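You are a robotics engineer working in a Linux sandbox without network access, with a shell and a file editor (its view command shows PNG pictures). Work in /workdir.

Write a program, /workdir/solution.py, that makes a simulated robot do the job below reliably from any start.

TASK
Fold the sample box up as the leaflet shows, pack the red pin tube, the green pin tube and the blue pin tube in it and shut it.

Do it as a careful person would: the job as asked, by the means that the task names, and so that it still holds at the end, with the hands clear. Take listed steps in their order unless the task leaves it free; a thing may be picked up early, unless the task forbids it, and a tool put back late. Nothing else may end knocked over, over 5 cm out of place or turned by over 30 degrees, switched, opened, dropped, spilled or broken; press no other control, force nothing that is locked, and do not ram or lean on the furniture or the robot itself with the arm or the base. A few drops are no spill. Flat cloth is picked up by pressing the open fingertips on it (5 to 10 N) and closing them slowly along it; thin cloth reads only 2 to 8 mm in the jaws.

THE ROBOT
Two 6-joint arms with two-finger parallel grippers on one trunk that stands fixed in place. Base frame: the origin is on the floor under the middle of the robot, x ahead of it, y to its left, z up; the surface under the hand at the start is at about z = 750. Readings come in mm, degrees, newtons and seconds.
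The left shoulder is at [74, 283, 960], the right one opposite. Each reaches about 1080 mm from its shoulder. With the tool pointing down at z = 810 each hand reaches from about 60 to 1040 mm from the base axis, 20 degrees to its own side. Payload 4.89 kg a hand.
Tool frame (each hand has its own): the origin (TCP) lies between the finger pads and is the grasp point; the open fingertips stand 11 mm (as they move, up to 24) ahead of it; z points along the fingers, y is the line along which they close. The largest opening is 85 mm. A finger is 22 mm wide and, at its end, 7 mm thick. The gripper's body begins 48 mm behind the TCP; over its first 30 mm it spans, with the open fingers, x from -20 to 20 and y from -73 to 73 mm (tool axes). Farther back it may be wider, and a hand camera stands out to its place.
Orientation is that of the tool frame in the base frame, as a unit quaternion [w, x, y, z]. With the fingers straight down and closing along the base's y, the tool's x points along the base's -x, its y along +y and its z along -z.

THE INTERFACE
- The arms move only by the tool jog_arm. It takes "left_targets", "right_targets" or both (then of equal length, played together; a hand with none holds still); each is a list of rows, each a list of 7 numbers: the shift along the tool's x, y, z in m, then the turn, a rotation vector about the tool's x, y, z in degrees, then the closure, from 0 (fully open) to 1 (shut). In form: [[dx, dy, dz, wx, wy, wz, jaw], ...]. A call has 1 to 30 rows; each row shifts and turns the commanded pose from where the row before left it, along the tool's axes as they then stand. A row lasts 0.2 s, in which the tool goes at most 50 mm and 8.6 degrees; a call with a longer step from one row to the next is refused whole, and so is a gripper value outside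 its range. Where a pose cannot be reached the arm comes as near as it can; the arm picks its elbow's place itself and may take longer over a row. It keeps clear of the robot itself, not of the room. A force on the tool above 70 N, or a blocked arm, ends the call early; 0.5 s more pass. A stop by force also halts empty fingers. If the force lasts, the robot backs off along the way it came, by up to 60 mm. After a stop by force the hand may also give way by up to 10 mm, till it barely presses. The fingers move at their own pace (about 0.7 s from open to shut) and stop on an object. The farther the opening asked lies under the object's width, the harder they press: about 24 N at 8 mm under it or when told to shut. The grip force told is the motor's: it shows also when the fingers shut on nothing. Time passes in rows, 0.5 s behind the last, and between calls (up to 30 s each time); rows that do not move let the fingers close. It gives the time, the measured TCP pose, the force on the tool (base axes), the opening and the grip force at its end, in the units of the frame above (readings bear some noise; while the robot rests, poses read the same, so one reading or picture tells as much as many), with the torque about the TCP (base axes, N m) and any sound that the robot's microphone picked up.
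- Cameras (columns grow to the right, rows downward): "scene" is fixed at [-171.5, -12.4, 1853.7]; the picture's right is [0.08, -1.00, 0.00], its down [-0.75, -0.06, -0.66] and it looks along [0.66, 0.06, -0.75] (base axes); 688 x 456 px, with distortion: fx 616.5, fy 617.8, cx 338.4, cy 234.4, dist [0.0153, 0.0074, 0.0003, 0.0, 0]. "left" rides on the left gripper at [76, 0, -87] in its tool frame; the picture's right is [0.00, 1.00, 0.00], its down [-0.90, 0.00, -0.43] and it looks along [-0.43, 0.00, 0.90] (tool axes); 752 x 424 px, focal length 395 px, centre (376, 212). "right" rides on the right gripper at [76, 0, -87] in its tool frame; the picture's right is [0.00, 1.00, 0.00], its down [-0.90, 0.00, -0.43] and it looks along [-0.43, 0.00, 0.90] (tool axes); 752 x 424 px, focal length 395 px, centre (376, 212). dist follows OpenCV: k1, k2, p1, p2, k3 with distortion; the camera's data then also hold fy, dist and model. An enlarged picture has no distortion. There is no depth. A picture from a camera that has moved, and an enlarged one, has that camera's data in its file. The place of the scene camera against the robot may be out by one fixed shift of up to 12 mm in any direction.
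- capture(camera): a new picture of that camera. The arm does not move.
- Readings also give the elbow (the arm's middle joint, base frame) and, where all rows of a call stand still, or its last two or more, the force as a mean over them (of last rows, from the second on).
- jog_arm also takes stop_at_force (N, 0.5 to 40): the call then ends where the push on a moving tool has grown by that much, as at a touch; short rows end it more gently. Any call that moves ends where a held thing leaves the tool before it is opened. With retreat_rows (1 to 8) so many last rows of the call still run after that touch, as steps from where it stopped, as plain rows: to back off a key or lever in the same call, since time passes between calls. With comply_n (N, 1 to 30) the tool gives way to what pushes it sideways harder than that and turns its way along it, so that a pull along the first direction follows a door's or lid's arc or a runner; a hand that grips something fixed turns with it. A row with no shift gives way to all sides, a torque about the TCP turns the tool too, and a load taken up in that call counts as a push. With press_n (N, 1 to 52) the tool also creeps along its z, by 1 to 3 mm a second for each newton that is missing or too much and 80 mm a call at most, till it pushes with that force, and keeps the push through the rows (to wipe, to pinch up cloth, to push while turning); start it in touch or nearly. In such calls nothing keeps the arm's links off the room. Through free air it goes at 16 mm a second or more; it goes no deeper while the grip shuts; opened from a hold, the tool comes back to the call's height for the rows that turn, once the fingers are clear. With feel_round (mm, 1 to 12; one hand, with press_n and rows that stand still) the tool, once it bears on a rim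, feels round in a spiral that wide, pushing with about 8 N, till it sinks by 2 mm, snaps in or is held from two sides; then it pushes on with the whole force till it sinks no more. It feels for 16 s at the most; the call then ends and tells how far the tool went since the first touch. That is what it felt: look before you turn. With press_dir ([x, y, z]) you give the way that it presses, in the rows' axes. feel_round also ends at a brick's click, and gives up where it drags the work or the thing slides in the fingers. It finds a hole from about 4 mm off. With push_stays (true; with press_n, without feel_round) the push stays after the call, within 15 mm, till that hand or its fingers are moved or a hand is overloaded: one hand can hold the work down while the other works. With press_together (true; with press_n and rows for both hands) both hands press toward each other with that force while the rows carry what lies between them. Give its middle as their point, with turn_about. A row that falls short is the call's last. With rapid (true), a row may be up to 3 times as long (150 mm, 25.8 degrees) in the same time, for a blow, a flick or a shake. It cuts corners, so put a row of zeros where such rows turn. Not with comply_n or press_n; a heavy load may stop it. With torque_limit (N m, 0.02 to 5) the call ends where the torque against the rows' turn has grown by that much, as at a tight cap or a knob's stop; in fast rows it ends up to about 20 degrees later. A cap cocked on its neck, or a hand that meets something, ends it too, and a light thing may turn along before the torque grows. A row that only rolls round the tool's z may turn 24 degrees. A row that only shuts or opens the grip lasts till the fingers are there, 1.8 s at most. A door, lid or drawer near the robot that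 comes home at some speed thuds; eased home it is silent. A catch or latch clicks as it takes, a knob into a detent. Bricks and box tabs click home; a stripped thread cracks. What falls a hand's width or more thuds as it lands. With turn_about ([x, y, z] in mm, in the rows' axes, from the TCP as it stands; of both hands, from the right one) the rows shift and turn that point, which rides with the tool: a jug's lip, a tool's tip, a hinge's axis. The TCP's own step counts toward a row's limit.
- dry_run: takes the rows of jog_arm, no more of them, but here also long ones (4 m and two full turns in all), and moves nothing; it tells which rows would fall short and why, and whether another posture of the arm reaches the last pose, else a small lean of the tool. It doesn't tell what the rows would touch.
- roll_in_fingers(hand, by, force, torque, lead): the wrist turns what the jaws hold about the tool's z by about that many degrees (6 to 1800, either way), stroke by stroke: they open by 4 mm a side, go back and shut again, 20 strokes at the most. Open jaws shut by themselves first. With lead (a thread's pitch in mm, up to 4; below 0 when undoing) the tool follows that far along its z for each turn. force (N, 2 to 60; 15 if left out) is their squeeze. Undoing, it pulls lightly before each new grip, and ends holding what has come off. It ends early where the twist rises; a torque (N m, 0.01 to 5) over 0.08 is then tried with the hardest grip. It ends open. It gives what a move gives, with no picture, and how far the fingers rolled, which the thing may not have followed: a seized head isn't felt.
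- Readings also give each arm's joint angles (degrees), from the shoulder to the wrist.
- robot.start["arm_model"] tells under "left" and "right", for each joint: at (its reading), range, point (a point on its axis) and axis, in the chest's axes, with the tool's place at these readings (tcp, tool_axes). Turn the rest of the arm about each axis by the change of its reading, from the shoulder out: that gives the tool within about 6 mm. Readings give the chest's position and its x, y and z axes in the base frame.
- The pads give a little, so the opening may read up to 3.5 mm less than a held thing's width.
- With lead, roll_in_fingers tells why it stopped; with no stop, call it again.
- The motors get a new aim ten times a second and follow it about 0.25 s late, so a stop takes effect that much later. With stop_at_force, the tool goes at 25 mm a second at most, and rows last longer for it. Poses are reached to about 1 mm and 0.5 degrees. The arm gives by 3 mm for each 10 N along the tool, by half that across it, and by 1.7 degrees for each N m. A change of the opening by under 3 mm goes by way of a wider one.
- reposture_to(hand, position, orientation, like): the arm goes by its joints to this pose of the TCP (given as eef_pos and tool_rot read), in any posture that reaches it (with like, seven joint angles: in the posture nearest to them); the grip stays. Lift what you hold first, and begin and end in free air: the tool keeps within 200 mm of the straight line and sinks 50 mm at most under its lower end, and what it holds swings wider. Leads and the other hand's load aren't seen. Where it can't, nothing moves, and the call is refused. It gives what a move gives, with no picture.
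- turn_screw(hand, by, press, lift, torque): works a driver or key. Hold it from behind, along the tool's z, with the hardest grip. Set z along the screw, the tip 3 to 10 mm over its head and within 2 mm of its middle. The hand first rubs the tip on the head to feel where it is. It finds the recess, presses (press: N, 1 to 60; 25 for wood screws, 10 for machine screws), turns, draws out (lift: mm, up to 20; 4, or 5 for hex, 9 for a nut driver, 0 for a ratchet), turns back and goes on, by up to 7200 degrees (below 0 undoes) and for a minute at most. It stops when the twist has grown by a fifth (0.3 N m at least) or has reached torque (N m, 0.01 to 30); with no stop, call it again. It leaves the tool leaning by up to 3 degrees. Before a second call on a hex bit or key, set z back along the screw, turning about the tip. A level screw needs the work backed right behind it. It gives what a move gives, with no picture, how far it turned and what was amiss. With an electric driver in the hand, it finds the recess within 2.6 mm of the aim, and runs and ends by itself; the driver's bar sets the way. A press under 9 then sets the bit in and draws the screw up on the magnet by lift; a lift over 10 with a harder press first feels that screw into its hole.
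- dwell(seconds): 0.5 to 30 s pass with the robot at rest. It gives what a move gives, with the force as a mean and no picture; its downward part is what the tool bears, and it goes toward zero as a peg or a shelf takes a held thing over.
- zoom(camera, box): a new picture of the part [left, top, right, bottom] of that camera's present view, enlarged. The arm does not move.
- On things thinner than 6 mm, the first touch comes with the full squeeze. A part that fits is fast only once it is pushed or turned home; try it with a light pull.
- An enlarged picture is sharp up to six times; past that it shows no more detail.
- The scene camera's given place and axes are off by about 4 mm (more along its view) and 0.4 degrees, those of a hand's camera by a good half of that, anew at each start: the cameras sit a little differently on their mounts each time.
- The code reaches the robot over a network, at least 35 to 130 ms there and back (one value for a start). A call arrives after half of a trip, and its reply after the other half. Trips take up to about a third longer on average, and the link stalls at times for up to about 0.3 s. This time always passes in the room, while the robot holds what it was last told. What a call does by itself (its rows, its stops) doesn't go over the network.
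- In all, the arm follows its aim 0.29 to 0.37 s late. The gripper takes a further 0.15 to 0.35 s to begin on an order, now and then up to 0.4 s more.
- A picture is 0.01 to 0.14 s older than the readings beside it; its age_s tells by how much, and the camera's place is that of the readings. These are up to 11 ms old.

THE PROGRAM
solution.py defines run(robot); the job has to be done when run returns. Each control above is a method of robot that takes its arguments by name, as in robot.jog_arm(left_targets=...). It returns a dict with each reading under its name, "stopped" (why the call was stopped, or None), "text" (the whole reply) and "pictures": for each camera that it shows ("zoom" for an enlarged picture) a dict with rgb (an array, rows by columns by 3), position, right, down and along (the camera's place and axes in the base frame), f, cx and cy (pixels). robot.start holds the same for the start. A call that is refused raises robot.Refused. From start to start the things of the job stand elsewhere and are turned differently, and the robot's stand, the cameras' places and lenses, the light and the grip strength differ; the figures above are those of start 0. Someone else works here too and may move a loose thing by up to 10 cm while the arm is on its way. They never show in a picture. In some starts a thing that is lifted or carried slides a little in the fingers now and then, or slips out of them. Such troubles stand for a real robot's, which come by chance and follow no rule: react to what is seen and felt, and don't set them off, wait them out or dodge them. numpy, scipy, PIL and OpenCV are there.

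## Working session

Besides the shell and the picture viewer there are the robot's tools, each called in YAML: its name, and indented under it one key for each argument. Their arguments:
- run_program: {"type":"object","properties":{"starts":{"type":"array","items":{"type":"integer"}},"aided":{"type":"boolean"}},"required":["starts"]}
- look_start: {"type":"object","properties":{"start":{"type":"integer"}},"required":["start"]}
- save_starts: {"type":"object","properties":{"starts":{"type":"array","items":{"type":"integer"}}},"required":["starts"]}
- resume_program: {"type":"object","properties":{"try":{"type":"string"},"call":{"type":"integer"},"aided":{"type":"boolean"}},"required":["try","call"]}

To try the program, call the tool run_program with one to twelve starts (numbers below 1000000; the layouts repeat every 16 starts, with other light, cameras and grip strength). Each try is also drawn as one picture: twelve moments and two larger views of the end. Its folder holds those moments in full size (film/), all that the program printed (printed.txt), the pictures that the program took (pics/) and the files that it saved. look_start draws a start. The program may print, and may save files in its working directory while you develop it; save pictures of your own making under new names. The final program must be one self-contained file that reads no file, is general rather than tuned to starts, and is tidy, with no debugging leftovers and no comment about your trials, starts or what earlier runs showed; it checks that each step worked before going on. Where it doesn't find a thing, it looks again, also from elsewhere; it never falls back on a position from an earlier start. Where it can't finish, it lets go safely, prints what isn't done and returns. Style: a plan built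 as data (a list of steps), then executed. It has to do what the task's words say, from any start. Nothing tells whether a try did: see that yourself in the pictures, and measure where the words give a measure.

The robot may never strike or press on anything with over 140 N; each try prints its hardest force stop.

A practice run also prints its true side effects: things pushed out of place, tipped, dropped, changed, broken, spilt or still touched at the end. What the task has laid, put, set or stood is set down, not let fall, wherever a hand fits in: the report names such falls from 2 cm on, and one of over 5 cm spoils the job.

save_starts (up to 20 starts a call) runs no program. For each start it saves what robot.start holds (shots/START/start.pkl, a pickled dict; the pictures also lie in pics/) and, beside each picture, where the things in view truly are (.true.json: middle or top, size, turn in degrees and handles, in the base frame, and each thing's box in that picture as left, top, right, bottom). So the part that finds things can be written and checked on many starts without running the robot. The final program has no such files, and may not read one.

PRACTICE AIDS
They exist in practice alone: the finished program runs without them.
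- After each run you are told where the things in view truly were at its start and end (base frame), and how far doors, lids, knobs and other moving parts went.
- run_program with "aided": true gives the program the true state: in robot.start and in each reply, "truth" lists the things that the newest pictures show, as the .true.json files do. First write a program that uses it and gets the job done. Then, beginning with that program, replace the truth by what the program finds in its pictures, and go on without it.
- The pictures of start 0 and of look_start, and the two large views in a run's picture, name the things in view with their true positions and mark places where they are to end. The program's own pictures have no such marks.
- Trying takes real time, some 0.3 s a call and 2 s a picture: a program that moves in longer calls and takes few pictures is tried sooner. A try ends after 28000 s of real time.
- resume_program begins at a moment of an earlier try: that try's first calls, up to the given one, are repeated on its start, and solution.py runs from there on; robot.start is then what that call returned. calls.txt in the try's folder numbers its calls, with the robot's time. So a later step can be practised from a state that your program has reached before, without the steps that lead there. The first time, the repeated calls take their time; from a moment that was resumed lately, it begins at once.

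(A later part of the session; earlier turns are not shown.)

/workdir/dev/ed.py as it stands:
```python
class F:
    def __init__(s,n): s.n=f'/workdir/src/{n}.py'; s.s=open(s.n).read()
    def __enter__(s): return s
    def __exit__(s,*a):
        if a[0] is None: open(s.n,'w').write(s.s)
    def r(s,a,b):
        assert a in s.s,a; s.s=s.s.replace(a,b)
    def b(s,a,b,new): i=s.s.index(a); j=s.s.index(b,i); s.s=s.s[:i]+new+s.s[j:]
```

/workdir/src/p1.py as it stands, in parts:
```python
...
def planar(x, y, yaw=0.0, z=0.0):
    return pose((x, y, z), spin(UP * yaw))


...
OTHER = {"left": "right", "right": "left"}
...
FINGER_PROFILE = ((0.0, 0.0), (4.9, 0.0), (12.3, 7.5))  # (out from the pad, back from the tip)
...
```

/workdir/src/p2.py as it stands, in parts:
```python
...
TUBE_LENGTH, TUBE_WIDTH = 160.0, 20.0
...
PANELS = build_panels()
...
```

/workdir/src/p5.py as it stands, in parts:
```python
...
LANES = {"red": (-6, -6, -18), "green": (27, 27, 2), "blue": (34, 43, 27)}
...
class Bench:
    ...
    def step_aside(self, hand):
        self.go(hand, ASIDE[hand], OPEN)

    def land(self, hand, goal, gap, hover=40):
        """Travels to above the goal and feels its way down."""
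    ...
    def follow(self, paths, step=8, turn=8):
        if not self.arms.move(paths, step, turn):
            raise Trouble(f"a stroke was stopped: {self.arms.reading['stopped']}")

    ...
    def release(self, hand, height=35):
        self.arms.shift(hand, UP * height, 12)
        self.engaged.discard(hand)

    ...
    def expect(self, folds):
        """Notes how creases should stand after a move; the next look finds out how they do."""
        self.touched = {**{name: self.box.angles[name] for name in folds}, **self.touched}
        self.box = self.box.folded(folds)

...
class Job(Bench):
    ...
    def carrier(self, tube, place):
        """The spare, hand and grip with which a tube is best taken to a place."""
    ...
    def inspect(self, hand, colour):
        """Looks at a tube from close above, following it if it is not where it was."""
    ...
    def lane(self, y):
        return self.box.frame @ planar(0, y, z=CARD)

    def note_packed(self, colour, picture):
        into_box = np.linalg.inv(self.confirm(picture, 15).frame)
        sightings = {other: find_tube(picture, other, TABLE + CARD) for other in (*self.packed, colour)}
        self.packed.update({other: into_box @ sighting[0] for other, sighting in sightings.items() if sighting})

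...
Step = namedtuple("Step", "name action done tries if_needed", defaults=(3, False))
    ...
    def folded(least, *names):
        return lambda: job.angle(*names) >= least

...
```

run_program:
  starts: [35,37,38,39,40,41,42,43,45,46,47,49]

```text
start 35: the program ran to its end; ended at 1439 s after 681 calls; force stops 0; side effects: none; picture: runs/055_start35/film.png
truly, at the start (base frame, mm): sample box middle [769.0, 234.0, 751.0], turned 62.0 degrees; red pin tube middle [628.0, -8.0, 760.0], turned 48.0 degrees; sample box inside top [767.0, 235.0, 753.0], turned 62.0 degrees; green pin tube middle [490.0, -59.0, 760.0], turned -59.0 degrees; blue pin tube middle [438.0, 95.0, 760.0], turned -150.0 degrees; sample box lid flap middle [582.0, 335.0, 751.0], turned to -0.0 degrees (shut 90.0, open 0.0); sample box lid middle [640.0, 304.0, 751.0], turned to -0.0 degrees (shut 90.0, open 0.0); sample box left lid wing middle [588.0, 212.0, 751.0], turned to 0.0 degrees (shut 90.0, open 0.0); leaflet middle [827.0, -80.0, 883.0], turned -139.0 degrees; sample box right lid wing middle [689.0, 398.0, 751.0], turned to 0.0 degrees (shut 90.0, open 0.0); sample box back wall middle [702.0, 270.0, 751.0], turned to -0.0 degrees (shut 90.0, open 0.0); sample box left back ear middle [648.0, 168.0, 751.0], turned to 0.0 degrees (shut 90.0, open 0.0); sample box right back ear middle [758.0, 371.0, 751.0], turned to 0.0 degrees (shut 90.0, open 0.0); sample box left side middle [714.0, 132.0, 751.0], turned to 0.0 degrees (shut 90.0, open 0.0); sample box right side middle [824.0, 335.0, 751.0], turned to 0.0 degrees (shut 90.0, open 0.0); sample box front wall middle [835.0, 198.0, 751.0], turned to -0.0 degrees (shut 90.0, open 0.0)
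truly, at the end (base frame, mm): sample box middle [553.0, 116.0, 751.0], turned -49.0 degrees; red pin tube middle [538.0, 104.0, 763.0], turned 125.0 degrees; sample box inside top [554.0, 117.0, 753.0], turned -49.0 degrees; green pin tube middle [554.0, 116.0, 763.0], turned -55.0 degrees; blue pin tube middle [573.0, 134.0, 763.0], turned 129.0 degrees; sample box left lid wing middle [585.0, 266.0, 805.0], turned to 94.7 degrees (shut 90.0, open 0.0); sample box left side middle [489.0, 189.0, 771.0], turned to 88.6 degrees (shut 90.0, open 0.0); sample box left back ear middle [545.0, 210.0, 771.0], turned to 82.8 degrees (shut 90.0, open 0.0); sample box lid flap middle [677.0, 226.0, 844.0], turned to 52.5 degrees (shut 90.0, open 0.0); sample box lid middle [651.0, 203.0, 793.0], turned to 35.2 degrees (shut 90.0, open 0.0); sample box back wall middle [609.0, 166.0, 754.0], turned to 9.0 degrees (shut 90.0, open 0.0); sample box wall top middle [513.0, 81.0, 790.0], turned to 84.3 degrees (shut 90.0, open 0.0)
truly, parts that move: sample box lid flap turns from 90 (shut) to 0 (open) degrees: -0 at the start, -0 to 105.1 on the way, 52.5 at the end; sample box lid turns from 90 (shut) to 0 (open) degrees: -0 at the start, -0.1 to 56.2 on the way, 35.2 at the end; sample box left lid wing turns from 90 (shut) to 0 (open) degrees: 0 at the start, 0 to 170.1 on the way, 94.7 at the end; sample box right lid wing turns from 90 (shut) to 0 (open) degrees: 0 at the start, 0 to 170.2 on the way, 94.6 at the end; sample box back wall turns from 90 (shut) to 0 (open) degrees: -0 at the start, -0.2 to 9 on the way, 9 at the end; sample box left back ear turns from 90 (shut) to 0 (open) degrees: 0 at the start, -22.3 to 167 on the way, 82.8 at the end; sample box right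 back ear turns from 90 (shut) to 0 (open) degrees: 0 at the start, -17.2 to 165.8 on the way, 80.9 at the end; sample box left side turns from 90 (shut) to 0 (open) degrees: 0 at the start, 0 to 143.7 on the way, 88.6 at the end

start 37: the program ran to its end; ended at 1336 s after 637 calls; force stops 0; side effects: none; picture: runs/055_start37/film.png
truly, at the start (base frame, mm): sample box middle [696.0, 151.0, 751.0], turned -46.0 degrees; red pin tube middle [465.0, 55.0, 760.0], turned -128.0 degrees; sample box inside top [698.0, 152.0, 753.0], turned -46.0 degrees; green pin tube middle [546.0, -125.0, 760.0], turned 149.0 degrees; blue pin tube middle [572.0, -50.0, 760.0], turned -54.0 degrees; leaflet middle [906.0, -77.0, 883.0], turned -134.0 degrees; sample box left side middle [616.0, 234.0, 751.0], turned to 0.0 degrees (shut 90.0, open 0.0); sample box left back ear middle [671.0, 286.0, 751.0], turned to 0.0 degrees (shut 90.0, open 0.0); sample box left front ear middle [561.0, 181.0, 751.0], turned to 0.0 degrees (shut 90.0, open 0.0); sample box right front ear middle [721.0, 14.0, 751.0], turned to 0.0 degrees (shut 90.0, open 0.0); sample box left lid wing middle [731.0, 330.0, 751.0], turned to 0.0 degrees (shut 90.0, open 0.0); sample box right side middle [776.0, 67.0, 751.0], turned to 0.0 degrees (shut 90.0, open 0.0); sample box back wall middle [751.0, 203.0, 751.0], turned to -0.0 degrees (shut 90.0, open 0.0); sample box front wall middle [642.0, 98.0, 751.0], turned to -0.0 degrees (shut 90.0, open 0.0); sample box inner wall middle [610.0, 68.0, 751.0], turned to 0.0 degrees (shut 90.0, open 0.0); sample box wall top middle [625.0, 83.0, 751.0], turned to -0.0 degrees (shut 90.0, open 0.0)
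truly, at the end (base frame, mm): sample box middle [581.0, 61.0, 751.0], turned -45.0 degrees; red pin tube middle [571.0, 47.0, 763.0], turned -42.0 degrees; sample box inside top [582.0, 62.0, 753.0], turned -45.0 degrees; green pin tube middle [583.0, 63.0, 763.0], turned 138.0 degrees; blue pin tube middle [602.0, 80.0, 763.0], turned -46.0 degrees; sample box left lid wing middle [611.0, 221.0, 792.0], turned to 95.2 degrees (shut 90.0, open 0.0); sample box left back ear middle [567.0, 154.0, 771.0], turned to 80.4 degrees (shut 90.0, open 0.0); sample box left side middle [512.0, 129.0, 771.0], turned to 88.7 degrees (shut 90.0, open 0.0); sample box lid flap middle [712.0, 194.0, 819.0], turned to 49.5 degrees (shut 90.0, open 0.0)
truly, parts that move: sample box left side turns from 90 (shut) to 0 (open) degrees: 0 at the start, 0 to 143.5 on the way, 88.7 at the end; sample box left back ear turns from 90 (shut) to 0 (open) degrees: 0 at the start, -21.5 to 166.7 on the way, 80.4 at the end; sample box left front ear turns from 90 (shut) to 0 (open) degrees: 0 at the start, -21.5 to 152.5 on the way, 89.4 at the end; sample box right front ear turns from 90 (shut) to 0 (open) degrees: 0 at the start, -19.6 to 152.7 on the way, 89.4 at the end; sample box left lid wing turns from 90 (shut) to 0 (open) degrees: 0 at the start, 0 to 170.4 on the way, 95.2 at the end; sample box right side turns from 90 (shut) to 0 (open) degrees: 0 at the start, 0 to 142.7 on the way, 88.7 at the end; sample box back wall turns from 90 (shut) to 0 (open) degrees: -0 at the start, -0.2 to 3.5 on the way, 3.5 at the end; sample box front wall turns from 90 (shut) to 0 (open) degrees: -0 at the start, -0.1 to 90.8 on the way, 89.2 at the end

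start 38: the program ran to its end; ended at 1404 s after 684 calls; force stops 0; side effects: none; picture: runs/055_start38/film.png
truly, at the start (base frame, mm): sample box middle [774.0, 155.0, 751.0], turned -142.0 degrees; red pin tube middle [482.0, -51.0, 760.0], turned 75.0 degrees; sample box inside top [775.0, 154.0, 753.0], turned -142.0 degrees; green pin tube middle [610.0, -60.0, 760.0], turned -143.0 degrees; blue pin tube middle [736.0, -171.0, 760.0], turned -150.0 degrees; sample box inner wall middle [701.0, 250.0, 751.0], turned to 0.0 degrees (shut 90.0, open 0.0); sample box wall top middle [714.0, 233.0, 751.0], turned to -0.0 degrees (shut 90.0, open 0.0); sample box right front ear middle [636.0, 146.0, 751.0], turned to 0.0 degrees (shut 90.0, open 0.0); sample box front wall middle [728.0, 215.0, 751.0], turned to -0.0 degrees (shut 90.0, open 0.0); sample box right side middle [682.0, 85.0, 751.0], turned to 0.0 degrees (shut 90.0, open 0.0); sample box left front ear middle [819.0, 286.0, 751.0], turned to 0.0 degrees (shut 90.0, open 0.0); sample box left side middle [866.0, 226.0, 751.0], turned to 0.0 degrees (shut 90.0, open 0.0); sample box right back ear middle [728.0, 25.0, 751.0], turned to 0.0 degrees (shut 90.0, open 0.0); sample box back wall middle [820.0, 95.0, 751.0], turned to -0.0 degrees (shut 90.0, open 0.0); sample box left back ear middle [911.0, 166.0, 751.0], turned to 0.0 degrees (shut 90.0, open 0.0); sample box right lid wing middle [781.0, -27.0, 751.0], turned to 0.0 degrees (shut 90.0, open 0.0)
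truly, at the end (base frame, mm): sample box middle [606.0, -36.0, 751.0], turned -44.0 degrees; sample box inside top [607.0, -35.0, 753.0], turned -44.0 degrees
truly, parts that move: sample box inner wall turns from 90 (shut) to 0 (open) degrees: 0 at the start, 0 to 123.9 on the way, 95.7 at the end; sample box wall top turns from 90 (shut) to 0 (open) degrees: -0 at the start, -0.5 to 86.7 on the way, 83.1 at the end; sample box right front ear turns from 90 (shut) to 0 (open) degrees: 0 at the start, -14.5 to 150.9 on the way, 89.5 at the end; sample box front wall turns from 90 (shut) to 0 (open) degrees: -0 at the start, -0 to 90.8 on the way, 89.2 at the end; sample box right side turns from 90 (shut) to 0 (open) degrees: 0 at the start, 0 to 141.1 on the way, 89.4 at the end; sample box left front ear turns from 90 (shut) to 0 (open) degrees: 0 at the start, -19.2 to 153 on the way, 89.5 at the end; sample box left side turns from 90 (shut) to 0 (open) degrees: 0 at the start, 0 to 142.6 on the way, 89.4 at the end; sample box right back ear turns from 90 (shut) to 0 (open) degrees: 0 at the start, -14.5 to 165.1 on the way, 89.3 at the end

start 39: the program ran to its end; ended at 1423 s after 715 calls; force stops 0; side effects: none; picture: runs/055_start39/film.png
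truly, at the start (base frame, mm): sample box middle [779.0, 189.0, 751.0], turned -141.0 degrees; red pin tube middle [476.0, 39.0, 760.0], turned -165.0 degrees; sample box inside top [780.0, 188.0, 753.0], turned -141.0 degrees; green pin tube middle [583.0, -50.0, 760.0], turned 16.0 degrees; blue pin tube middle [650.0, -162.0, 760.0], turned -142.0 degrees; sample box inner wall middle [704.0, 283.0, 751.0], turned to 0.0 degrees (shut 90.0, open 0.0); sample box wall top middle [718.0, 266.0, 751.0], turned to -0.0 degrees (shut 90.0, open 0.0); sample box front wall middle [732.0, 249.0, 751.0], turned to -0.0 degrees (shut 90.0, open 0.0); sample box right front ear middle [641.0, 177.0, 751.0], turned to 0.0 degrees (shut 90.0, open 0.0); sample box left front ear middle [821.0, 321.0, 751.0], turned to 0.0 degrees (shut 90.0, open 0.0); sample box right side middle [689.0, 117.0, 751.0], turned to 0.0 degrees (shut 90.0, open 0.0); sample box left side middle [870.0, 262.0, 751.0], turned to 0.0 degrees (shut 90.0, open 0.0); sample box right back ear middle [736.0, 59.0, 751.0], turned to 0.0 degrees (shut 90.0, open 0.0); sample box back wall middle [827.0, 130.0, 751.0], turned to -0.0 degrees (shut 90.0, open 0.0); sample box right lid wing middle [790.0, 7.0, 751.0], turned to 0.0 degrees (shut 90.0, open 0.0)
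truly, at the end (base frame, mm): sample box middle [592.0, 49.0, 751.0], turned -44.0 degrees; sample box inside top [594.0, 50.0, 753.0], turned -44.0 degrees; sample box left lid wing middle [531.0, 116.0, 774.0], turned to 95.4 degrees (shut 90.0, open 0.0); sample box left side middle [523.0, 117.0, 771.0], turned to 89.2 degrees (shut 90.0, open 0.0)
truly, parts that move: sample box inner wall turns from 90 (shut) to 0 (open) degrees: 0 at the start, 0 to 128 on the way, 97.3 at the end; sample box wall top turns from 90 (shut) to 0 (open) degrees: -0 at the start, -0 to 85.4 on the way, 81.5 at the end; sample box front wall turns from 90 (shut) to 0 (open) degrees: -0 at the start, -0 to 90.8 on the way, 89.2 at the end; sample box right front ear turns from 90 (shut) to 0 (open) degrees: 0 at the start, -18 to 153.6 on the way, 89.5 at the end; sample box left front ear turns from 90 (shut) to 0 (open) degrees: 0 at the start, -24.2 to 153 on the way, 89.5 at the end; sample box right side turns from 90 (shut) to 0 (open) degrees: 0 at the start, 0 to 142.2 on the way, 89.2 at the end; sample box left side turns from 90 (shut) to 0 (open) degrees: 0 at the start, 0 to 144.5 on the way, 89.2 at the end; sample box right back ear turns from 90 (shut) to 0 (open) degrees: 0 at the start, -17.9 to 170.1 on the way, 90.6 at the end

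start 40: the program ran to its end; ended at 1427 s after 721 calls; force stops 0; side effects: none; picture: runs/055_start40/film.png
truly, at the start (base frame, mm): sample box middle [818.0, 150.0, 751.0], turned -17.0 degrees; red pin tube middle [557.0, 3.0, 760.0], turned 155.0 degrees; sample box inside top [818.0, 151.0, 753.0], turned -17.0 degrees; green pin tube middle [687.0, 31.0, 760.0], turned -43.0 degrees; blue pin tube middle [717.0, -152.0, 760.0], turned -29.0 degrees; sample box left back ear middle [730.0, 256.0, 751.0], turned to 0.0 degrees (shut 90.0, open 0.0); sample box left side middle [707.0, 184.0, 751.0], turned to 0.0 degrees (shut 90.0, open 0.0); sample box left lid wing middle [761.0, 323.0, 751.0], turned to 0.0 degrees (shut 90.0, open 0.0); sample box left front ear middle [685.0, 111.0, 751.0], turned to 0.0 degrees (shut 90.0, open 0.0); sample box back wall middle [840.0, 222.0, 751.0], turned to -0.0 degrees (shut 90.0, open 0.0); sample box lid middle [861.0, 289.0, 751.0], turned to -0.0 degrees (shut 90.0, open 0.0); sample box front wall middle [795.0, 77.0, 751.0], turned to -0.0 degrees (shut 90.0, open 0.0); sample box lid flap middle [881.0, 353.0, 751.0], turned to 0.0 degrees (shut 90.0, open 0.0); sample box wall top middle [789.0, 56.0, 751.0], turned to -0.0 degrees (shut 90.0, open 0.0); sample box inner wall middle [782.0, 35.0, 751.0], turned to 0.0 degrees (shut 90.0, open 0.0); sample box right back ear middle [950.0, 187.0, 751.0], turned to 0.0 degrees (shut 90.0, open 0.0)
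truly, at the end (base frame, mm): sample box middle [608.0, -24.0, 751.0], turned -46.0 degrees; sample box inside top [609.0, -23.0, 753.0], turned -46.0 degrees
truly, parts that move: sample box left back ear turns from 90 (shut) to 0 (open) degrees: 0 at the start, -17.9 to 163.5 on the way, 89.2 at the end; sample box left side turns from 90 (shut) to 0 (open) degrees: 0 at the start, 0 to 142.1 on the way, 89.4 at the end; sample box left lid wing turns from 90 (shut) to 0 (open) degrees: 0 at the start, 0 to 170.8 on the way, 95.1 at the end; sample box left front ear turns from 90 (shut) to 0 (open) degrees: 0 at the start, -17.9 to 148.5 on the way, 89.5 at the end; sample box back wall turns from 90 (shut) to 0 (open) degrees: -0 at the start, -0.2 to 90.7 on the way, 86.8 at the end; sample box lid turns from 90 (shut) to 0 (open) degrees: -0 at the start, -0.2 to 95.1 on the way, 95.1 at the end; sample box front wall turns from 90 (shut) to 0 (open) degrees: -0 at the start, -0 to 90.8 on the way, 89.2 at the end; sample box lid flap turns from 90 (shut) to 0 (open) degrees: 0 at the start, 0 to 104.9 on the way, 84.2 at the end

start 41: the program ran to its end; ended at 1439 s after 651 calls; force stops 0; side effects: none; picture: runs/055_start41/film.png
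truly, at the start (base frame, mm): sample box middle [759.0, 125.0, 751.0], turned -41.0 degrees; red pin tube middle [641.0, -198.0, 760.0], turned 42.0 degrees; sample box inside top [760.0, 126.0, 753.0], turned -41.0 degrees; green pin tube middle [420.0, 26.0, 760.0], turned -129.0 degrees; blue pin tube middle [544.0, -150.0, 760.0], turned -153.0 degrees; sample box left back ear middle [720.0, 257.0, 751.0], turned to 0.0 degrees (shut 90.0, open 0.0); sample box left lid wing middle [776.0, 306.0, 751.0], turned to 0.0 degrees (shut 90.0, open 0.0); sample box left side middle [671.0, 200.0, 751.0], turned to 0.0 degrees (shut 90.0, open 0.0); sample box back wall middle [809.0, 182.0, 751.0], turned to -0.0 degrees (shut 90.0, open 0.0); sample box lid middle [854.0, 236.0, 751.0], turned to -0.0 degrees (shut 90.0, open 0.0); sample box left front ear middle [622.0, 141.0, 751.0], turned to 0.0 degrees (shut 90.0, open 0.0); sample box lid flap middle [897.0, 286.0, 751.0], turned to 0.0 degrees (shut 90.0, open 0.0); sample box front wall middle [710.0, 67.0, 751.0], turned to -0.0 degrees (shut 90.0, open 0.0); sample box wall top middle [696.0, 50.0, 751.0], turned to -0.0 degrees (shut 90.0, open 0.0); sample box inner wall middle [681.0, 33.0, 751.0], turned to 0.0 degrees (shut 90.0, open 0.0); sample box right lid wing middle [936.0, 169.0, 751.0], turned to 0.0 degrees (shut 90.0, open 0.0)
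truly, at the end (base frame, mm): sample box middle [591.0, 15.0, 751.0], turned -49.0 degrees; red pin tube middle [575.0, 5.0, 763.0], turned 130.0 degrees; sample box inside top [592.0, 16.0, 753.0], turned -49.0 degrees; green pin tube middle [591.0, 17.0, 763.0], turned -50.0 degrees; blue pin tube middle [611.0, 35.0, 763.0], turned -49.0 degrees; sample box left lid wing middle [626.0, 166.0, 802.0], turned to 95.2 degrees (shut 90.0, open 0.0); sample box left side middle [527.0, 88.0, 771.0], turned to 88.6 degrees (shut 90.0, open 0.0)
truly, parts that move: sample box left back ear turns from 90 (shut) to 0 (open) degrees: 0 at the start, -20.8 to 169.6 on the way, 79.6 at the end; sample box left lid wing turns from 90 (shut) to 0 (open) degrees: 0 at the start, 0 to 170.3 on the way, 95.2 at the end; sample box left side turns from 90 (shut) to 0 (open) degrees: 0 at the start, 0 to 143.2 on the way, 88.6 at the end; sample box back wall turns from 90 (shut) to 0 (open) degrees: -0 at the start, -0.1 to 7.4 on the way, 7.4 at the end; sample box lid turns from 90 (shut) to 0 (open) degrees: -0 at the start, -0.2 to 56.8 on the way, 34.2 at the end; sample box left front ear turns from 90 (shut) to 0 (open) degrees: 0 at the start, -20.8 to 157.7 on the way, 89.4 at the end; sample box lid flap turns from 90 (shut) to 0 (open) degrees: 0 at the start, 0 to 102.5 on the way, 51.4 at the end; sample box front wall turns from 90 (shut) to 0 (open) degrees: -0 at the start, -0 to 90.8 on the way, 89.2 at the end

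start 42: the program ran to its end; ended at 1481 s after 704 calls; force stops 0; side effects: none; picture: runs/055_start42/film.png
truly, at the start (base frame, mm): sample box middle [832.0, 193.0, 751.0], turned 125.0 degrees; red pin tube middle [439.0, -55.0, 760.0], turned -96.0 degrees; sample box inside top [831.0, 192.0, 753.0], turned 125.0 degrees; green pin tube middle [563.0, -91.0, 760.0], turned 65.0 degrees; blue pin tube middle [686.0, -136.0, 760.0], turned 73.0 degrees; sample box right back ear middle [704.0, 243.0, 751.0], turned to 0.0 degrees (shut 90.0, open 0.0); sample box right lid wing middle [650.0, 193.0, 751.0], turned to 0.0 degrees (shut 90.0, open 0.0); sample box right side middle [765.0, 287.0, 751.0], turned to 0.0 degrees (shut 90.0, open 0.0); sample box lid middle [713.0, 108.0, 751.0], turned to -0.0 degrees (shut 90.0, open 0.0); sample box back wall middle [771.0, 149.0, 751.0], turned to -0.0 degrees (shut 90.0, open 0.0); sample box right front ear middle [828.0, 331.0, 751.0], turned to 0.0 degrees (shut 90.0, open 0.0); sample box lid flap middle [659.0, 70.0, 751.0], turned to 0.0 degrees (shut 90.0, open 0.0); leaflet middle [877.0, -191.0, 883.0], turned -134.0 degrees; sample box left lid wing middle [772.0, 21.0, 751.0], turned to 0.0 degrees (shut 90.0, open 0.0); sample box front wall middle [894.0, 237.0, 751.0], turned to -0.0 degrees (shut 90.0, open 0.0); sample box wall top middle [912.0, 250.0, 751.0], turned to -0.0 degrees (shut 90.0, open 0.0)
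truly, at the end (base frame, mm): sample box inside top [598.0, 56.0, 753.0], turned -44.0 degrees; sample box left lid wing middle [534.0, 122.0, 774.0], turned to 93.2 degrees (shut 90.0, open 0.0); sample box left side middle [527.0, 122.0, 771.0], turned to 89.5 degrees (shut 90.0, open 0.0)
truly, parts that move: sample box right back ear turns from 90 (shut) to 0 (open) degrees: 0 at the start, -19.8 to 166.5 on the way, 89.3 at the end; sample box right lid wing turns from 90 (shut) to 0 (open) degrees: 0 at the start, 0 to 169.9 on the way, 92.8 at the end; sample box right side turns from 90 (shut) to 0 (open) degrees: 0 at the start, 0 to 142.8 on the way, 89.5 at the end; sample box lid turns from 90 (shut) to 0 (open) degrees: -0 at the start, -0.2 to 95.4 on the way, 95.4 at the end; sample box back wall turns from 90 (shut) to 0 (open) degrees: -0 at the start, -0.2 to 88 on the way, 86.9 at the end; sample box right front ear turns from 90 (shut) to 0 (open) degrees: 0 at the start, -19.8 to 154.2 on the way, 89.5 at the end; sample box lid flap turns from 90 (shut) to 0 (open) degrees: 0 at the start, 0 to 102.1 on the way, 83.9 at the end; sample box left lid wing turns from 90 (shut) to 0 (open) degrees: 0 at the start, 0 to 170.7 on the way, 93.2 at the end

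start 43: the program ran to its end; ended at 1334 s after 664 calls; force stops 0; side effects: none; picture: runs/055_start43/film.png
truly, at the start (base frame, mm): sample box middle [709.0, 164.0, 751.0], turned -62.0 degrees; red pin tube middle [387.0, -36.0, 760.0], turned -78.0 degrees; sample box inside top [710.0, 165.0, 753.0], turned -62.0 degrees; green pin tube middle [541.0, 5.0, 760.0], turned -25.0 degrees; blue pin tube middle [582.0, -193.0, 760.0], turned 128.0 degrees; sample box left front ear middle [587.0, 230.0, 751.0], turned to 0.0 degrees (shut 90.0, open 0.0); sample box left side middle [655.0, 266.0, 751.0], turned to 0.0 degrees (shut 90.0, open 0.0); sample box left back ear middle [721.0, 301.0, 751.0], turned to 0.0 degrees (shut 90.0, open 0.0); sample box front wall middle [642.0, 129.0, 751.0], turned to -0.0 degrees (shut 90.0, open 0.0); sample box wall top middle [622.0, 118.0, 751.0], turned to -0.0 degrees (shut 90.0, open 0.0); sample box inner wall middle [602.0, 108.0, 751.0], turned to 0.0 degrees (shut 90.0, open 0.0); sample box back wall middle [776.0, 199.0, 751.0], turned to -0.0 degrees (shut 90.0, open 0.0); sample box left lid wing middle [791.0, 327.0, 751.0], turned to 0.0 degrees (shut 90.0, open 0.0); sample box right front ear middle [695.0, 26.0, 751.0], turned to 0.0 degrees (shut 90.0, open 0.0); leaflet middle [857.0, -58.0, 883.0], turned -141.0 degrees; sample box lid middle [838.0, 232.0, 751.0], turned to -0.0 degrees (shut 90.0, open 0.0)
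truly, at the end (base frame, mm): sample box inside top [547.0, 114.0, 753.0], turned -50.0 degrees; sample box left lid wing middle [491.0, 186.0, 775.0], turned to 92.3 degrees (shut 90.0, open 0.0); sample box left side middle [484.0, 187.0, 771.0], turned to 89.2 degrees (shut 90.0, open 0.0); sample box lid middle [551.0, 117.0, 788.0], turned to 94.5 degrees (shut 90.0, open 0.0); sample box back wall middle [590.0, 150.0, 771.0], turned to 86.8 degrees (shut 90.0, open 0.0); sample box wall top middle [505.0, 78.0, 790.0], turned to 84.2 degrees (shut 90.0, open 0.0); sample box lid flap middle [511.0, 84.0, 772.0], turned to 84.8 degrees (shut 90.0, open 0.0)
truly, parts that move: sample box left front ear turns from 90 (shut) to 0 (open) degrees: 0 at the start, -27.9 to 151.2 on the way, 89.5 at the end; sample box left side turns from 90 (shut) to 0 (open) degrees: 0 at the start, 0 to 146.2 on the way, 89.2 at the end; sample box left back ear turns from 90 (shut) to 0 (open) degrees: 0 at the start, -27.9 to 163.8 on the way, 89.2 at the end; sample box front wall turns from 90 (shut) to 0 (open) degrees: -0 at the start, -0.1 to 90.8 on the way, 89.2 at the end; sample box wall top turns from 90 (shut) to 0 (open) degrees: -0 at the start, -0.4 to 88.3 on the way, 84.2 at the end; sample box inner wall turns from 90 (shut) to 0 (open) degrees: 0 at the start, 0 to 123.7 on the way, 94.7 at the end; sample box back wall turns from 90 (shut) to 0 (open) degrees: -0 at the start, -0.2 to 90.7 on the way, 86.8 at the end; sample box left lid wing turns from 90 (shut) to 0 (open) degrees: 0 at the start, 0 to 168.4 on the way, 92.3 at the end

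start 45: the program ran to its end; ended at 1440 s after 728 calls; force stops 0; side effects: none; picture: runs/055_start45/film.png
truly, at the start (base frame, mm): sample box middle [786.0, 118.0, 751.0], turned -46.0 degrees; red pin tube middle [379.0, -60.0, 760.0], turned -57.0 degrees; sample box inside top [787.0, 119.0, 753.0], turned -46.0 degrees; green pin tube middle [484.0, 50.0, 760.0], turned 45.0 degrees; blue pin tube middle [565.0, -147.0, 760.0], turned 120.0 degrees; sample box inner wall middle [700.0, 34.0, 751.0], turned to 0.0 degrees (shut 90.0, open 0.0); sample box left front ear middle [651.0, 147.0, 751.0], turned to 0.0 degrees (shut 90.0, open 0.0); sample box left side middle [705.0, 201.0, 751.0], turned to 0.0 degrees (shut 90.0, open 0.0); sample box wall top middle [716.0, 50.0, 751.0], turned to -0.0 degrees (shut 90.0, open 0.0); sample box left back ear middle [759.0, 253.0, 751.0], turned to 0.0 degrees (shut 90.0, open 0.0); sample box front wall middle [732.0, 65.0, 751.0], turned to -0.0 degrees (shut 90.0, open 0.0); sample box right front ear middle [812.0, -18.0, 751.0], turned to 0.0 degrees (shut 90.0, open 0.0); sample box left lid wing middle [819.0, 298.0, 751.0], turned to 0.0 degrees (shut 90.0, open 0.0); leaflet middle [922.0, -73.0, 883.0], turned -135.0 degrees
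truly, at the end (base frame, mm): sample box middle [589.0, 64.0, 751.0], turned -45.0 degrees; red pin tube middle [579.0, 52.0, 763.0], turned -43.0 degrees; sample box inside top [590.0, 65.0, 753.0], turned -45.0 degrees; green pin tube middle [595.0, 67.0, 763.0], turned -43.0 degrees; blue pin tube middle [612.0, 81.0, 763.0], turned 137.0 degrees; sample box left lid wing middle [624.0, 226.0, 786.0], turned to 95.5 degrees (shut 90.0, open 0.0); sample box left side middle [521.0, 132.0, 771.0], turned to 88.6 degrees (shut 90.0, open 0.0); sample box left back ear middle [576.0, 157.0, 771.0], turned to 81.1 degrees (shut 90.0, open 0.0)
truly, parts that move: sample box inner wall turns from 90 (shut) to 0 (open) degrees: 0 at the start, 0 to 125.2 on the way, 95.7 at the end; sample box left front ear turns from 90 (shut) to 0 (open) degrees: 0 at the start, -11.3 to 153 on the way, 89.5 at the end; sample box left side turns from 90 (shut) to 0 (open) degrees: 0 at the start, 0 to 139.6 on the way, 88.6 at the end; sample box wall top turns from 90 (shut) to 0 (open) degrees: -0 at the start, -0 to 87.7 on the way, 83.2 at the end; sample box left back ear turns from 90 (shut) to 0 (open) degrees: 0 at the start, -11.3 to 164.7 on the way, 81.1 at the end; sample box front wall turns from 90 (shut) to 0 (open) degrees: -0 at the start, -0 to 90.8 on the way, 89.2 at the end; sample box right front ear turns from 90 (shut) to 0 (open) degrees: 0 at the start, -18.3 to 152.2 on the way, 89.5 at the end; sample box left lid wing turns from 90 (shut) to 0 (open) degrees: 0 at the start, 0 to 171.4 on the way, 95.5 at the end

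start 46: the program ran to its end; ended at 1432 s after 727 calls; force stops 0; side effects: none; picture: runs/055_start46/film.png
truly, at the start (base frame, mm): sample box middle [718.0, 144.0, 751.0], turned -77.0 degrees; red pin tube middle [709.0, -174.0, 760.0], turned -52.0 degrees; sample box inside top [720.0, 144.0, 753.0], turned -77.0 degrees; green pin tube middle [752.0, -27.0, 760.0], turned 179.0 degrees; blue pin tube middle [904.0, -99.0, 760.0], turned -122.0 degrees; sample box right front ear middle [670.0, 14.0, 751.0], turned to 0.0 degrees (shut 90.0, open 0.0); sample box right side middle [745.0, 31.0, 751.0], turned to 0.0 degrees (shut 90.0, open 0.0); sample box left front ear middle [617.0, 239.0, 751.0], turned to 0.0 degrees (shut 90.0, open 0.0); sample box right back ear middle [818.0, 49.0, 751.0], turned to 0.0 degrees (shut 90.0, open 0.0); sample box inner wall middle [601.0, 116.0, 751.0], turned to -0.0 degrees (shut 90.0, open 0.0); sample box wall top middle [623.0, 121.0, 751.0], turned to -0.0 degrees (shut 90.0, open 0.0); sample box left side middle [692.0, 256.0, 751.0], turned to 0.0 degrees (shut 90.0, open 0.0); sample box front wall middle [645.0, 126.0, 751.0], turned to -0.0 degrees (shut 90.0, open 0.0); sample box right lid wing middle [887.0, 75.0, 751.0], turned to 0.0 degrees (shut 90.0, open 0.0); sample box left back ear middle [765.0, 273.0, 751.0], turned to 0.0 degrees (shut 90.0, open 0.0); sample box back wall middle [792.0, 161.0, 751.0], turned to -0.0 degrees (shut 90.0, open 0.0)
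truly, at the end (base frame, mm): sample box middle [681.0, -29.0, 751.0], turned 3.0 degrees; sample box inside top [681.0, -27.0, 753.0], turned 3.0 degrees
truly, parts that move: sample box right front ear turns from 90 (shut) to 0 (open) degrees: 0 at the start, -18.5 to 151.2 on the way, 89.5 at the end; sample box right side turns from 90 (shut) to 0 (open) degrees: 0 at the start, 0 to 142.4 on the way, 89.2 at the end; sample box left front ear turns from 90 (shut) to 0 (open) degrees: 0 at the start, -26.4 to 155.9 on the way, 89.5 at the end; sample box right back ear turns from 90 (shut) to 0 (open) degrees: 0 at the start, -18.5 to 163.9 on the way, 89.3 at the end; sample box inner wall turns from 90 (shut) to 0 (open) degrees: -0 at the start, -0 to 130.3 on the way, 96.3 at the end; sample box wall top turns from 90 (shut) to 0 (open) degrees: -0 at the start, -0 to 86.3 on the way, 82.5 at the end; sample box left side turns from 90 (shut) to 0 (open) degrees: 0 at the start, 0 to 145.3 on the way, 89.2 at the end; sample box front wall turns from 90 (shut) to 0 (open) degrees: -0 at the start, -0 to 90.9 on the way, 89.2 at the end

start 47: the program ran to its end; ended at 1463 s after 726 calls; force stops 0; side effects: none; picture: runs/055_start47/film.png
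truly, at the start (base frame, mm): sample box middle [775.0, 149.0, 751.0], turned 172.0 degrees; red pin tube middle [469.0, 25.0, 760.0], turned 87.0 degrees; sample box inside top [775.0, 147.0, 753.0], turned 172.0 degrees; green pin tube middle [625.0, -206.0, 760.0], turned -75.0 degrees; blue pin tube middle [514.0, -59.0, 760.0], turned -131.0 degrees; sample box right front ear middle [671.0, 241.0, 751.0], turned to 0.0 degrees (shut 90.0, open 0.0); sample box right side middle [661.0, 165.0, 751.0], turned to 0.0 degrees (shut 90.0, open 0.0); sample box inner wall middle [792.0, 268.0, 751.0], turned to 0.0 degrees (shut 90.0, open 0.0); sample box wall top middle [789.0, 246.0, 751.0], turned to -0.0 degrees (shut 90.0, open 0.0); sample box front wall middle [786.0, 224.0, 751.0], turned to -0.0 degrees (shut 90.0, open 0.0); sample box right back ear middle [651.0, 90.0, 751.0], turned to 0.0 degrees (shut 90.0, open 0.0); sample box lid flap middle [746.0, -61.0, 751.0], turned to 0.0 degrees (shut 90.0, open 0.0); sample box right lid wing middle [650.0, 16.0, 751.0], turned to 0.0 degrees (shut 90.0, open 0.0); sample box back wall middle [765.0, 74.0, 751.0], turned to -0.0 degrees (shut 90.0, open 0.0); sample box lid middle [755.0, 4.0, 751.0], turned to -0.0 degrees (shut 90.0, open 0.0); sample box left front ear middle [900.0, 209.0, 751.0], turned to 0.0 degrees (shut 90.0, open 0.0)
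truly, at the end (base frame, mm): sample box middle [589.0, 38.0, 751.0], turned -45.0 degrees; sample box inside top [590.0, 39.0, 753.0], turned -45.0 degrees; sample box left lid wing middle [526.0, 105.0, 774.0], turned to 92.4 degrees (shut 90.0, open 0.0); sample box left side middle [520.0, 106.0, 771.0], turned to 89.3 degrees (shut 90.0, open 0.0)
truly, parts that move: sample box right front ear turns from 90 (shut) to 0 (open) degrees: 0 at the start, -23.7 to 149.4 on the way, 89.5 at the end; sample box right side turns from 90 (shut) to 0 (open) degrees: 0 at the start, 0 to 144.3 on the way, 89.3 at the end; sample box inner wall turns from 90 (shut) to 0 (open) degrees: 0 at the start, 0 to 131.4 on the way, 95.7 at the end; sample box wall top turns from 90 (shut) to 0 (open) degrees: -0 at the start, -0.7 to 87.4 on the way, 83.3 at the end; sample box front wall turns from 90 (shut) to 0 (open) degrees: -0 at the start, -0 to 90.8 on the way, 89.2 at the end; sample box right back ear turns from 90 (shut) to 0 (open) degrees: 0 at the start, -23.7 to 164.8 on the way, 89.3 at the end; sample box lid flap turns from 90 (shut) to 0 (open) degrees: 0 at the start, 0 to 105.8 on the way, 85.6 at the end; sample box right lid wing turns from 90 (shut) to 0 (open) degrees: 0 at the start, 0 to 170.2 on the way, 94.7 at the end

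start 49: the program ran to its end; ended at 1402 s after 713 calls; force stops 0; side effects: none; picture: runs/055_start49/film.png
truly, at the start (base frame, mm): sample box middle [801.0, 71.0, 751.0], turned -40.0 degrees; red pin tube middle [547.0, 14.0, 760.0], turned -136.0 degrees; sample box inside top [802.0, 72.0, 753.0], turned -40.0 degrees; green pin tube middle [614.0, -153.0, 760.0], turned 61.0 degrees; blue pin tube middle [589.0, -57.0, 760.0], turned -137.0 degrees; sample box left side middle [712.0, 146.0, 751.0], turned to 0.0 degrees (shut 90.0, open 0.0); sample box left back ear middle [761.0, 203.0, 751.0], turned to 0.0 degrees (shut 90.0, open 0.0); sample box left front ear middle [663.0, 87.0, 751.0], turned to 0.0 degrees (shut 90.0, open 0.0); sample box left lid wing middle [817.0, 252.0, 751.0], turned to 0.0 degrees (shut 90.0, open 0.0); sample box inner wall middle [723.0, -21.0, 751.0], turned to 0.0 degrees (shut 90.0, open 0.0); leaflet middle [937.0, -124.0, 883.0], turned -137.0 degrees; sample box back wall middle [850.0, 128.0, 751.0], turned to -0.0 degrees (shut 90.0, open 0.0); sample box wall top middle [737.0, -4.0, 751.0], turned to -0.0 degrees (shut 90.0, open 0.0); sample box right front ear middle [839.0, -63.0, 751.0], turned to 0.0 degrees (shut 90.0, open 0.0); sample box front wall middle [751.0, 13.0, 751.0], turned to -0.0 degrees (shut 90.0, open 0.0)
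truly, at the end (base frame, mm): sample box middle [590.0, 6.0, 751.0], turned -47.0 degrees; sample box inside top [591.0, 7.0, 753.0], turned -47.0 degrees
truly, parts that move: sample box left side turns from 90 (shut) to 0 (open) degrees: 0 at the start, 0 to 144 on the way, 89.3 at the end; sample box left back ear turns from 90 (shut) to 0 (open) degrees: 0 at the start, -23 to 168.9 on the way, 89.4 at the end; sample box left front ear turns from 90 (shut) to 0 (open) degrees: 0 at the start, -23 to 153.6 on the way, 89.5 at the end; sample box left lid wing turns from 90 (shut) to 0 (open) degrees: 0 at the start, 0 to 169.7 on the way, 94 at the end; sample box inner wall turns from 90 (shut) to 0 (open) degrees: 0 at the start, 0 to 125.9 on the way, 94 at the end; sample box back wall turns from 90 (shut) to 0 (open) degrees: -0 at the start, -0.2 to 90.7 on the way, 88.9 at the end; sample box wall top turns from 90 (shut) to 0 (open) degrees: -0 at the start, -0 to 88 on the way, 84.9 at the end; sample box right front ear turns from 90 (shut) to 0 (open) degrees: 0 at the start, -23 to 152.3 on the way, 89.5 at the end
```

```bash
cd /workdir/dev; ./sm '055*'
```

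```text
055_start35 t1424 FAIL at raise the lid [74 lay blank within reach x2] [602 raise lid x3]
055_start37 t1324 FAIL at raise the lid [562 raise lid x3]
055_start38 t1395 ok [95 lay blank within reach x2]
055_start39 t1415 ok [87 lay blank within reach x2]
055_start40 t1418 ok [95 lay blank within reach x2]
055_start41 t1426 FAIL at raise the lid [582 raise lid x3]
055_start42 t1470 ok [82 lay blank within reach x2] [456 push green pin tube to x2]
055_start43 t1326 ok 
055_start45 t1424 FAIL at raise the lid [90 lay blank within reach x2] [653 raise lid x3]
055_start46 t1421 ok [88 lay blank within reach x2]
055_start47 t1454 ok [90 lay blank within reach x2] [337 roll front wall over e x2]
055_start49 t1392 ok [80 lay blank within reach x2]
```

```bash
cd /workdir/dev; cat > /tmp/e.py <<'E'
exec(open('ed.py').read())
with F('p5') as f:
    f.b('    def close_up(','    def is_packed','''    def shove(self, x, first, last):
        """Pushes toward the front wall with the back of a finger, which goes from the first y to the last."""
        start, end = (self.lane(y + FINGER_PROFILE[-1][0]) @ planar(x, 0) for y in (first, last))
        _, hand, grip = self.carrier(start, end)
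        self.step_aside(OTHER[hand])
        self.land(hand, start @ grip, 0)
        self.follow({hand: [(m @ grip, 0) for m in (end, end, end, start)]}, 4)
        self.release(hand, 50)
        return hand

    def close_up(self, colour, attempt):
        goal = LANES[colour][2]
        hand = self.shove(0, self.packed[colour][1, 3] + TUBE_WIDTH / 2 + 7, goal + TUBE_WIDTH / 2 - attempt)
        self.tubes[colour] = self.lane(goal)
        self.note_packed(colour, self.inspect(hand, colour))

    def tuck_ear(self, name, attempt):
        """Takes a back ear out of the way of the back wall."""
        self.expect({name: 90})
        self.shove(60 * np.sign(PANELS[name].hinge[0, 3]), 72, 46 - 3 * attempt)

''')
    f.r('"blue": (34, 43, 27)','"blue": (34, 41, 26)')
    f.r('''        Step("bring the lid within''','''        *(Step(f"push in the {name}", partial(job.tuck_ear, name), folded(86, name))
          for name in PANELS if name.endswith("back ear")),
        Step("bring the lid within''')
E
python3 /tmp/e.py; ./f 055_start42 "push the green" "pack the blue"; ./f 055_start47 "stand the front" "pack the red";  for d in ../runs/055*; do grep packed $d/log.txt | tail -1 | sed -E 's/array|np.float64|[(){}]//g; s/ +/ /g'; done; ./mk "resume=055_start41:bring the lid" "as=push in the right back ear"
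```

```text
## 456 push the green pin tube to the front
 tube 466 green [713.3 130.6 753 ] -44 in box [4.4 3.3] None
 packed 19.8 [('r', ([0.9, -13.5]), (-0.2), {}), ('g', ([3.7, 7.4]), (-0.2), {})]
 look 476 t976 [707.7 131.3 -44 ] FW92 WT78 IW98
 tube 486 green [711.9 130.2 753 ] -45 in box [3.8 2.2] None
 packed 19.8 [('r', ([0.8, -14.4]), (-0.3), {}), ('g', ([3.3, 6.1]), (-0.7), {})]
 look 492 t1006 [707.6 131 -44 ] FW92 WT78 IW98
## 492 

## 310 stand the front wall up
 cast 50 right [-0 15 4] lean 40 15
 look 337 t689 [696 116.1 315 ] FW48 WT-4 IW47 cpu2.8
## 337 roll the front wall over the ears and lock its tabs
 cast 35 right [-25 46 6] lean 120 40
 ! 350 stopped in row 26 (right hand): the held thing left the tool; the commanded pose is now the measured one [[-0.5, 1, 4.3], [-0.6, -3.1
 ! 351 stopped in row 4 (right hand): the held thing left the tool; the commanded pose is now the measured one [[0.2, -0.1, 3.3], [-2.3, -0.
 ! 352 stopped in row 4 (right hand): the held thing left the tool; the commanded pose is now the measured one [[-2.4, -0.5, 6.6], [-0.3, -1
 ! 353 stopped in row 5 (right hand): the held thing left the tool; the commanded pose is now the measured one [[-2.3, -0.7, 5.2], [0.1, 2.4
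 look 373 t753 [695 111.1 315 ] FW48 WT43 IW39 cpu2.9
 cast 35 right [-25 46 6] lean 120 40
 ridge 389 opening 12.1 [-76 -53 49] 21
 > 395 heard: click, click
 look 411 t836 [698.2 111.4 315.1] FW90 WT76 IW100 cpu4.2
## 411 
 packed 20.1 ['r', [ 2.9, -20.2], -4.6, , 'g', [0.5, 3.8], -6.1, , 'b', [-0.5, 28.7], -2.4, ]
 packed 20.2 ['r', [ 1.5, -15.6], 2.7, , 'g', [2.6, 3.8], 3.3, , 'b', [ 1.4, 29.2], -1.4, ]
 packed 19.8 ['r', [ 4.5, -21.2], 1.0, , 'g', [ 3.7, -0.2], 0.6, , 'b', [-1.2, 27.4], -1.9, ]
 packed 20.1 ['r', [ 3.8, -22.3], -0.4, , 'g', [0.1, 1.3], -1.7, , 'b', [-1.4, 27.8], -3.7, ]
 packed 19.8 ['r', [ 5.6, -20.1], 2.0, , 'g', [-1.2, 2.8], 0.0, , 'b', [ 1.5, 29.2], 4.9, ]
 packed 20.2 ['r', [ 0.9, -20.9], 0.6, , 'g', [-2.5, 2.2], -0.8, , 'b', [-2. , 28.6], 0.1, ]
 packed 19.9 ['r', [ 0.5, -15.4], -0.6, , 'g', [6.1, 3.5], 0.3, , 'b', [ 1.1, 31.6], 0.0, ]
 packed 20.1 ['r', [ 3.1, -18.5], 0.2, , 'g', [1.7, 2.5], -0.2, , 'b', [ 1.9, 25.7], 0.5, ]
 packed 19.7 ['r', [ -0.1, -14.1], 2.1, , 'g', [1.3, 8. ], 2.2, , 'b', [ 3. , 30.1], 1.6, ]
 packed 19.8 ['r', [ 1.9, -17.5], -0.3, , 'g', [2.2, 1.6], 0.4, , 'b', [-0.3, 29.5], -0.2, ]
 packed 20.1 ['r', [ 3.4, -21.2], 1.2, , 'g', [0.8, 2.2], 0.5, , 'b', [-1.1, 29.2], -1.3, ]
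 packed 19.9 ['r', [ 2.4, -17.2], -0.2, , 'g', [3.7, 2.1], 0.3, , 'b', [-2.5, 28.9], -2.0, ]
055_start41 call 492 push in the right back ear
```

```bash
cd /workdir/dev; cat > /tmp/e.py <<'E'
exec(open('ed.py').read())
with F('p5') as f:
    f.r("goal + TUBE_WIDTH / 2 - attempt)","goal + TUBE_WIDTH / 2 - 2 * attempt)")
    f.r("LANES[colour][2] + 5","LANES[colour][2] + 6")
E
python3 /tmp/e.py; ./mk "resume=055_start41:bring the lid" "as=push in the right back ear"
```

```text
055_start41 call 492 push in the right back ear
```

resume_program:
  try: "055_start41"
  call: 492
  aided: true

```text
start 41: the program ran to its end; ended at 1475 s after 199 calls; force stops 0; side effects: none; picture: runs/056_start41/film.png
truly, at the start (base frame, mm): sample box middle [759.0, 125.0, 751.0], turned -41.0 degrees; red pin tube middle [641.0, -198.0, 760.0], turned 42.0 degrees; sample box inside top [760.0, 126.0, 753.0], turned -41.0 degrees; green pin tube middle [420.0, 26.0, 760.0], turned -129.0 degrees; blue pin tube middle [544.0, -150.0, 760.0], turned -153.0 degrees; sample box left back ear middle [720.0, 257.0, 751.0], turned to 0.0 degrees (shut 90.0, open 0.0); sample box left lid wing middle [776.0, 306.0, 751.0], turned to 0.0 degrees (shut 90.0, open 0.0); sample box left side middle [671.0, 200.0, 751.0], turned to 0.0 degrees (shut 90.0, open 0.0); sample box back wall middle [809.0, 182.0, 751.0], turned to -0.0 degrees (shut 90.0, open 0.0); sample box lid middle [854.0, 236.0, 751.0], turned to -0.0 degrees (shut 90.0, open 0.0); sample box left front ear middle [622.0, 141.0, 751.0], turned to 0.0 degrees (shut 90.0, open 0.0); sample box lid flap middle [897.0, 286.0, 751.0], turned to 0.0 degrees (shut 90.0, open 0.0); sample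 box front wall middle [710.0, 67.0, 751.0], turned to -0.0 degrees (shut 90.0, open 0.0); sample box wall top middle [696.0, 50.0, 751.0], turned to -0.0 degrees (shut 90.0, open 0.0); sample box inner wall middle [681.0, 33.0, 751.0], turned to 0.0 degrees (shut 90.0, open 0.0); sample box right lid wing middle [936.0, 169.0, 751.0], turned to 0.0 degrees (shut 90.0, open 0.0)
truly, at the end (base frame, mm): sample box middle [590.0, 14.0, 751.0], turned -49.0 degrees; sample box inside top [591.0, 15.0, 753.0], turned -49.0 degrees
truly, parts that move: sample box left back ear turns from 90 (shut) to 0 (open) degrees: 0 at the start, -20.8 to 169.6 on the way, 91.7 at the end; sample box left lid wing turns from 90 (shut) to 0 (open) degrees: 0 at the start, 0 to 170.4 on the way, 95.1 at the end; sample box left side turns from 90 (shut) to 0 (open) degrees: 0 at the start, 0 to 143.2 on the way, 89.3 at the end; sample box back wall turns from 90 (shut) to 0 (open) degrees: -0 at the start, -0.2 to 90.9 on the way, 87.1 at the end; sample box lid turns from 90 (shut) to 0 (open) degrees: -0 at the start, -0.2 to 94.5 on the way, 94.5 at the end; sample box left front ear turns from 90 (shut) to 0 (open) degrees: 0 at the start, -20.8 to 157.7 on the way, 89.5 at the end; sample box lid flap turns from 90 (shut) to 0 (open) degrees: 0 at the start, 0 to 102.6 on the way, 84.8 at the end; sample box front wall turns from 90 (shut) to 0 (open) degrees: -0 at the start, -0 to 90.8 on the way, 89.2 at the end
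```

```bash
cd /workdir/dev; ./l '056*' | cut -c1-180
```

```text
## 493 push in the right back ear
 look 508 t1039 [696.7 134.7 -49.7] FW90 WT99 IW78 RS90 RFE82 RBE96 LS86 LFE88 LBE93 cpu1.3 err [-0.3 1.7 0.3] WT87(+12) IW92(-13) RFE90(-7) RBE92(+4) LBE79(+14)
## 508 push in the left back ear
 look 523 t1070 [696.7 134.8 -49.7] FW90 WT99 IW78 RS90 RFE82 RBE96 LS90 LFE88 LBE96 cpu1.3 err [-0.3 1.8 0.3] WT87(+12) IW92(-13) RFE90(-7) RBE92(+4)
## 523 bring the lid within reach of both hands
 look 542 t1106 [587.2 18.5 -49 ] FW90 WT99 IW78 RS90 RFE82 RBE96 LS90 LFE88 LBE96 err [0.2 1.5 -0 ] WT86(+13) IW93(-14) RFE90(-7) RBE92(+4)
## 542 fold up the left wing
 cast 46 left [30 155 4] lean -60 15
 look 570 t1174 [590.9 16.4 -49 ] FW90 WT99 IW78 RS90 RFE82 RBE96 LS90 LFE88 LBE96 LW98 cpu1.8 err [-0.1 1.4 -0 ] WT86(+13) IW93(-14) RFE90(-7) RBE92(+4)
## 570 fold up the right wing
 cast 46 right [-30 155 4] lean -120 15
 look 600 t1247 [590.9 16.7 -49.1] FW90 WT99 IW78 RS90 RFE82 RBE96 RW98 LS90 LFE88 LBE96 LW98 cpu2.1 err [-0.1 1.7 -0.1] WT86(+13) IW93(-14) RFE90(-7) RBE91(+5)
## 600 fold up the flap
 cast 42 left [0 126 6] lean -100 40
 look 625 t1313 [591 16.6 -49.1] FW90 WT99 IW78 F54 RS90 RFE82 RBE96 RW98 LS90 LFE88 LBE96 LW98 cpu1.7 err [-0 1.6 -0.1] WT86(+13) IW93(-15) RFE89(-7) RBE91(+5)
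## 625 raise the lid
 cast 36 left [-0 -53 44] lean -80 40
 look 648 t1377 [590.8 16.8 -48.9] FW90 WT99 IW78 BW44 L21 F58 RS90 RFE82 RBE96 RW96 LS90 LFE88 LBE96 LW98 cpu6.2 err [-0.2 1.8 0.1] WT86(+13) IW93(-15) L27(-6) F52(+6) RFE89(-7)
## 648 shut the lid with its wings and flap inside
 cast 42 left [0 -53 44] lean -120 40
 ! 669 stopped in row 1 (left hand): the held thing left the tool; the commanded pose is now the measured one [[0.5, 0.7, -0.1], [-0.4, 1.2, 0.5]]
 look 685 t1464 [589.6 15.5 -49 ] FW90 WT99 IW78 BW87 L94 F87 RS90 RFE82 RBE96 RW96 LS90 LFE88 LBE96 LW98 cpu1.2 err [-0.4 1.5 0 ] WT86(+13) IW93(-15) RFE90(-7) LBE92(+4)
```

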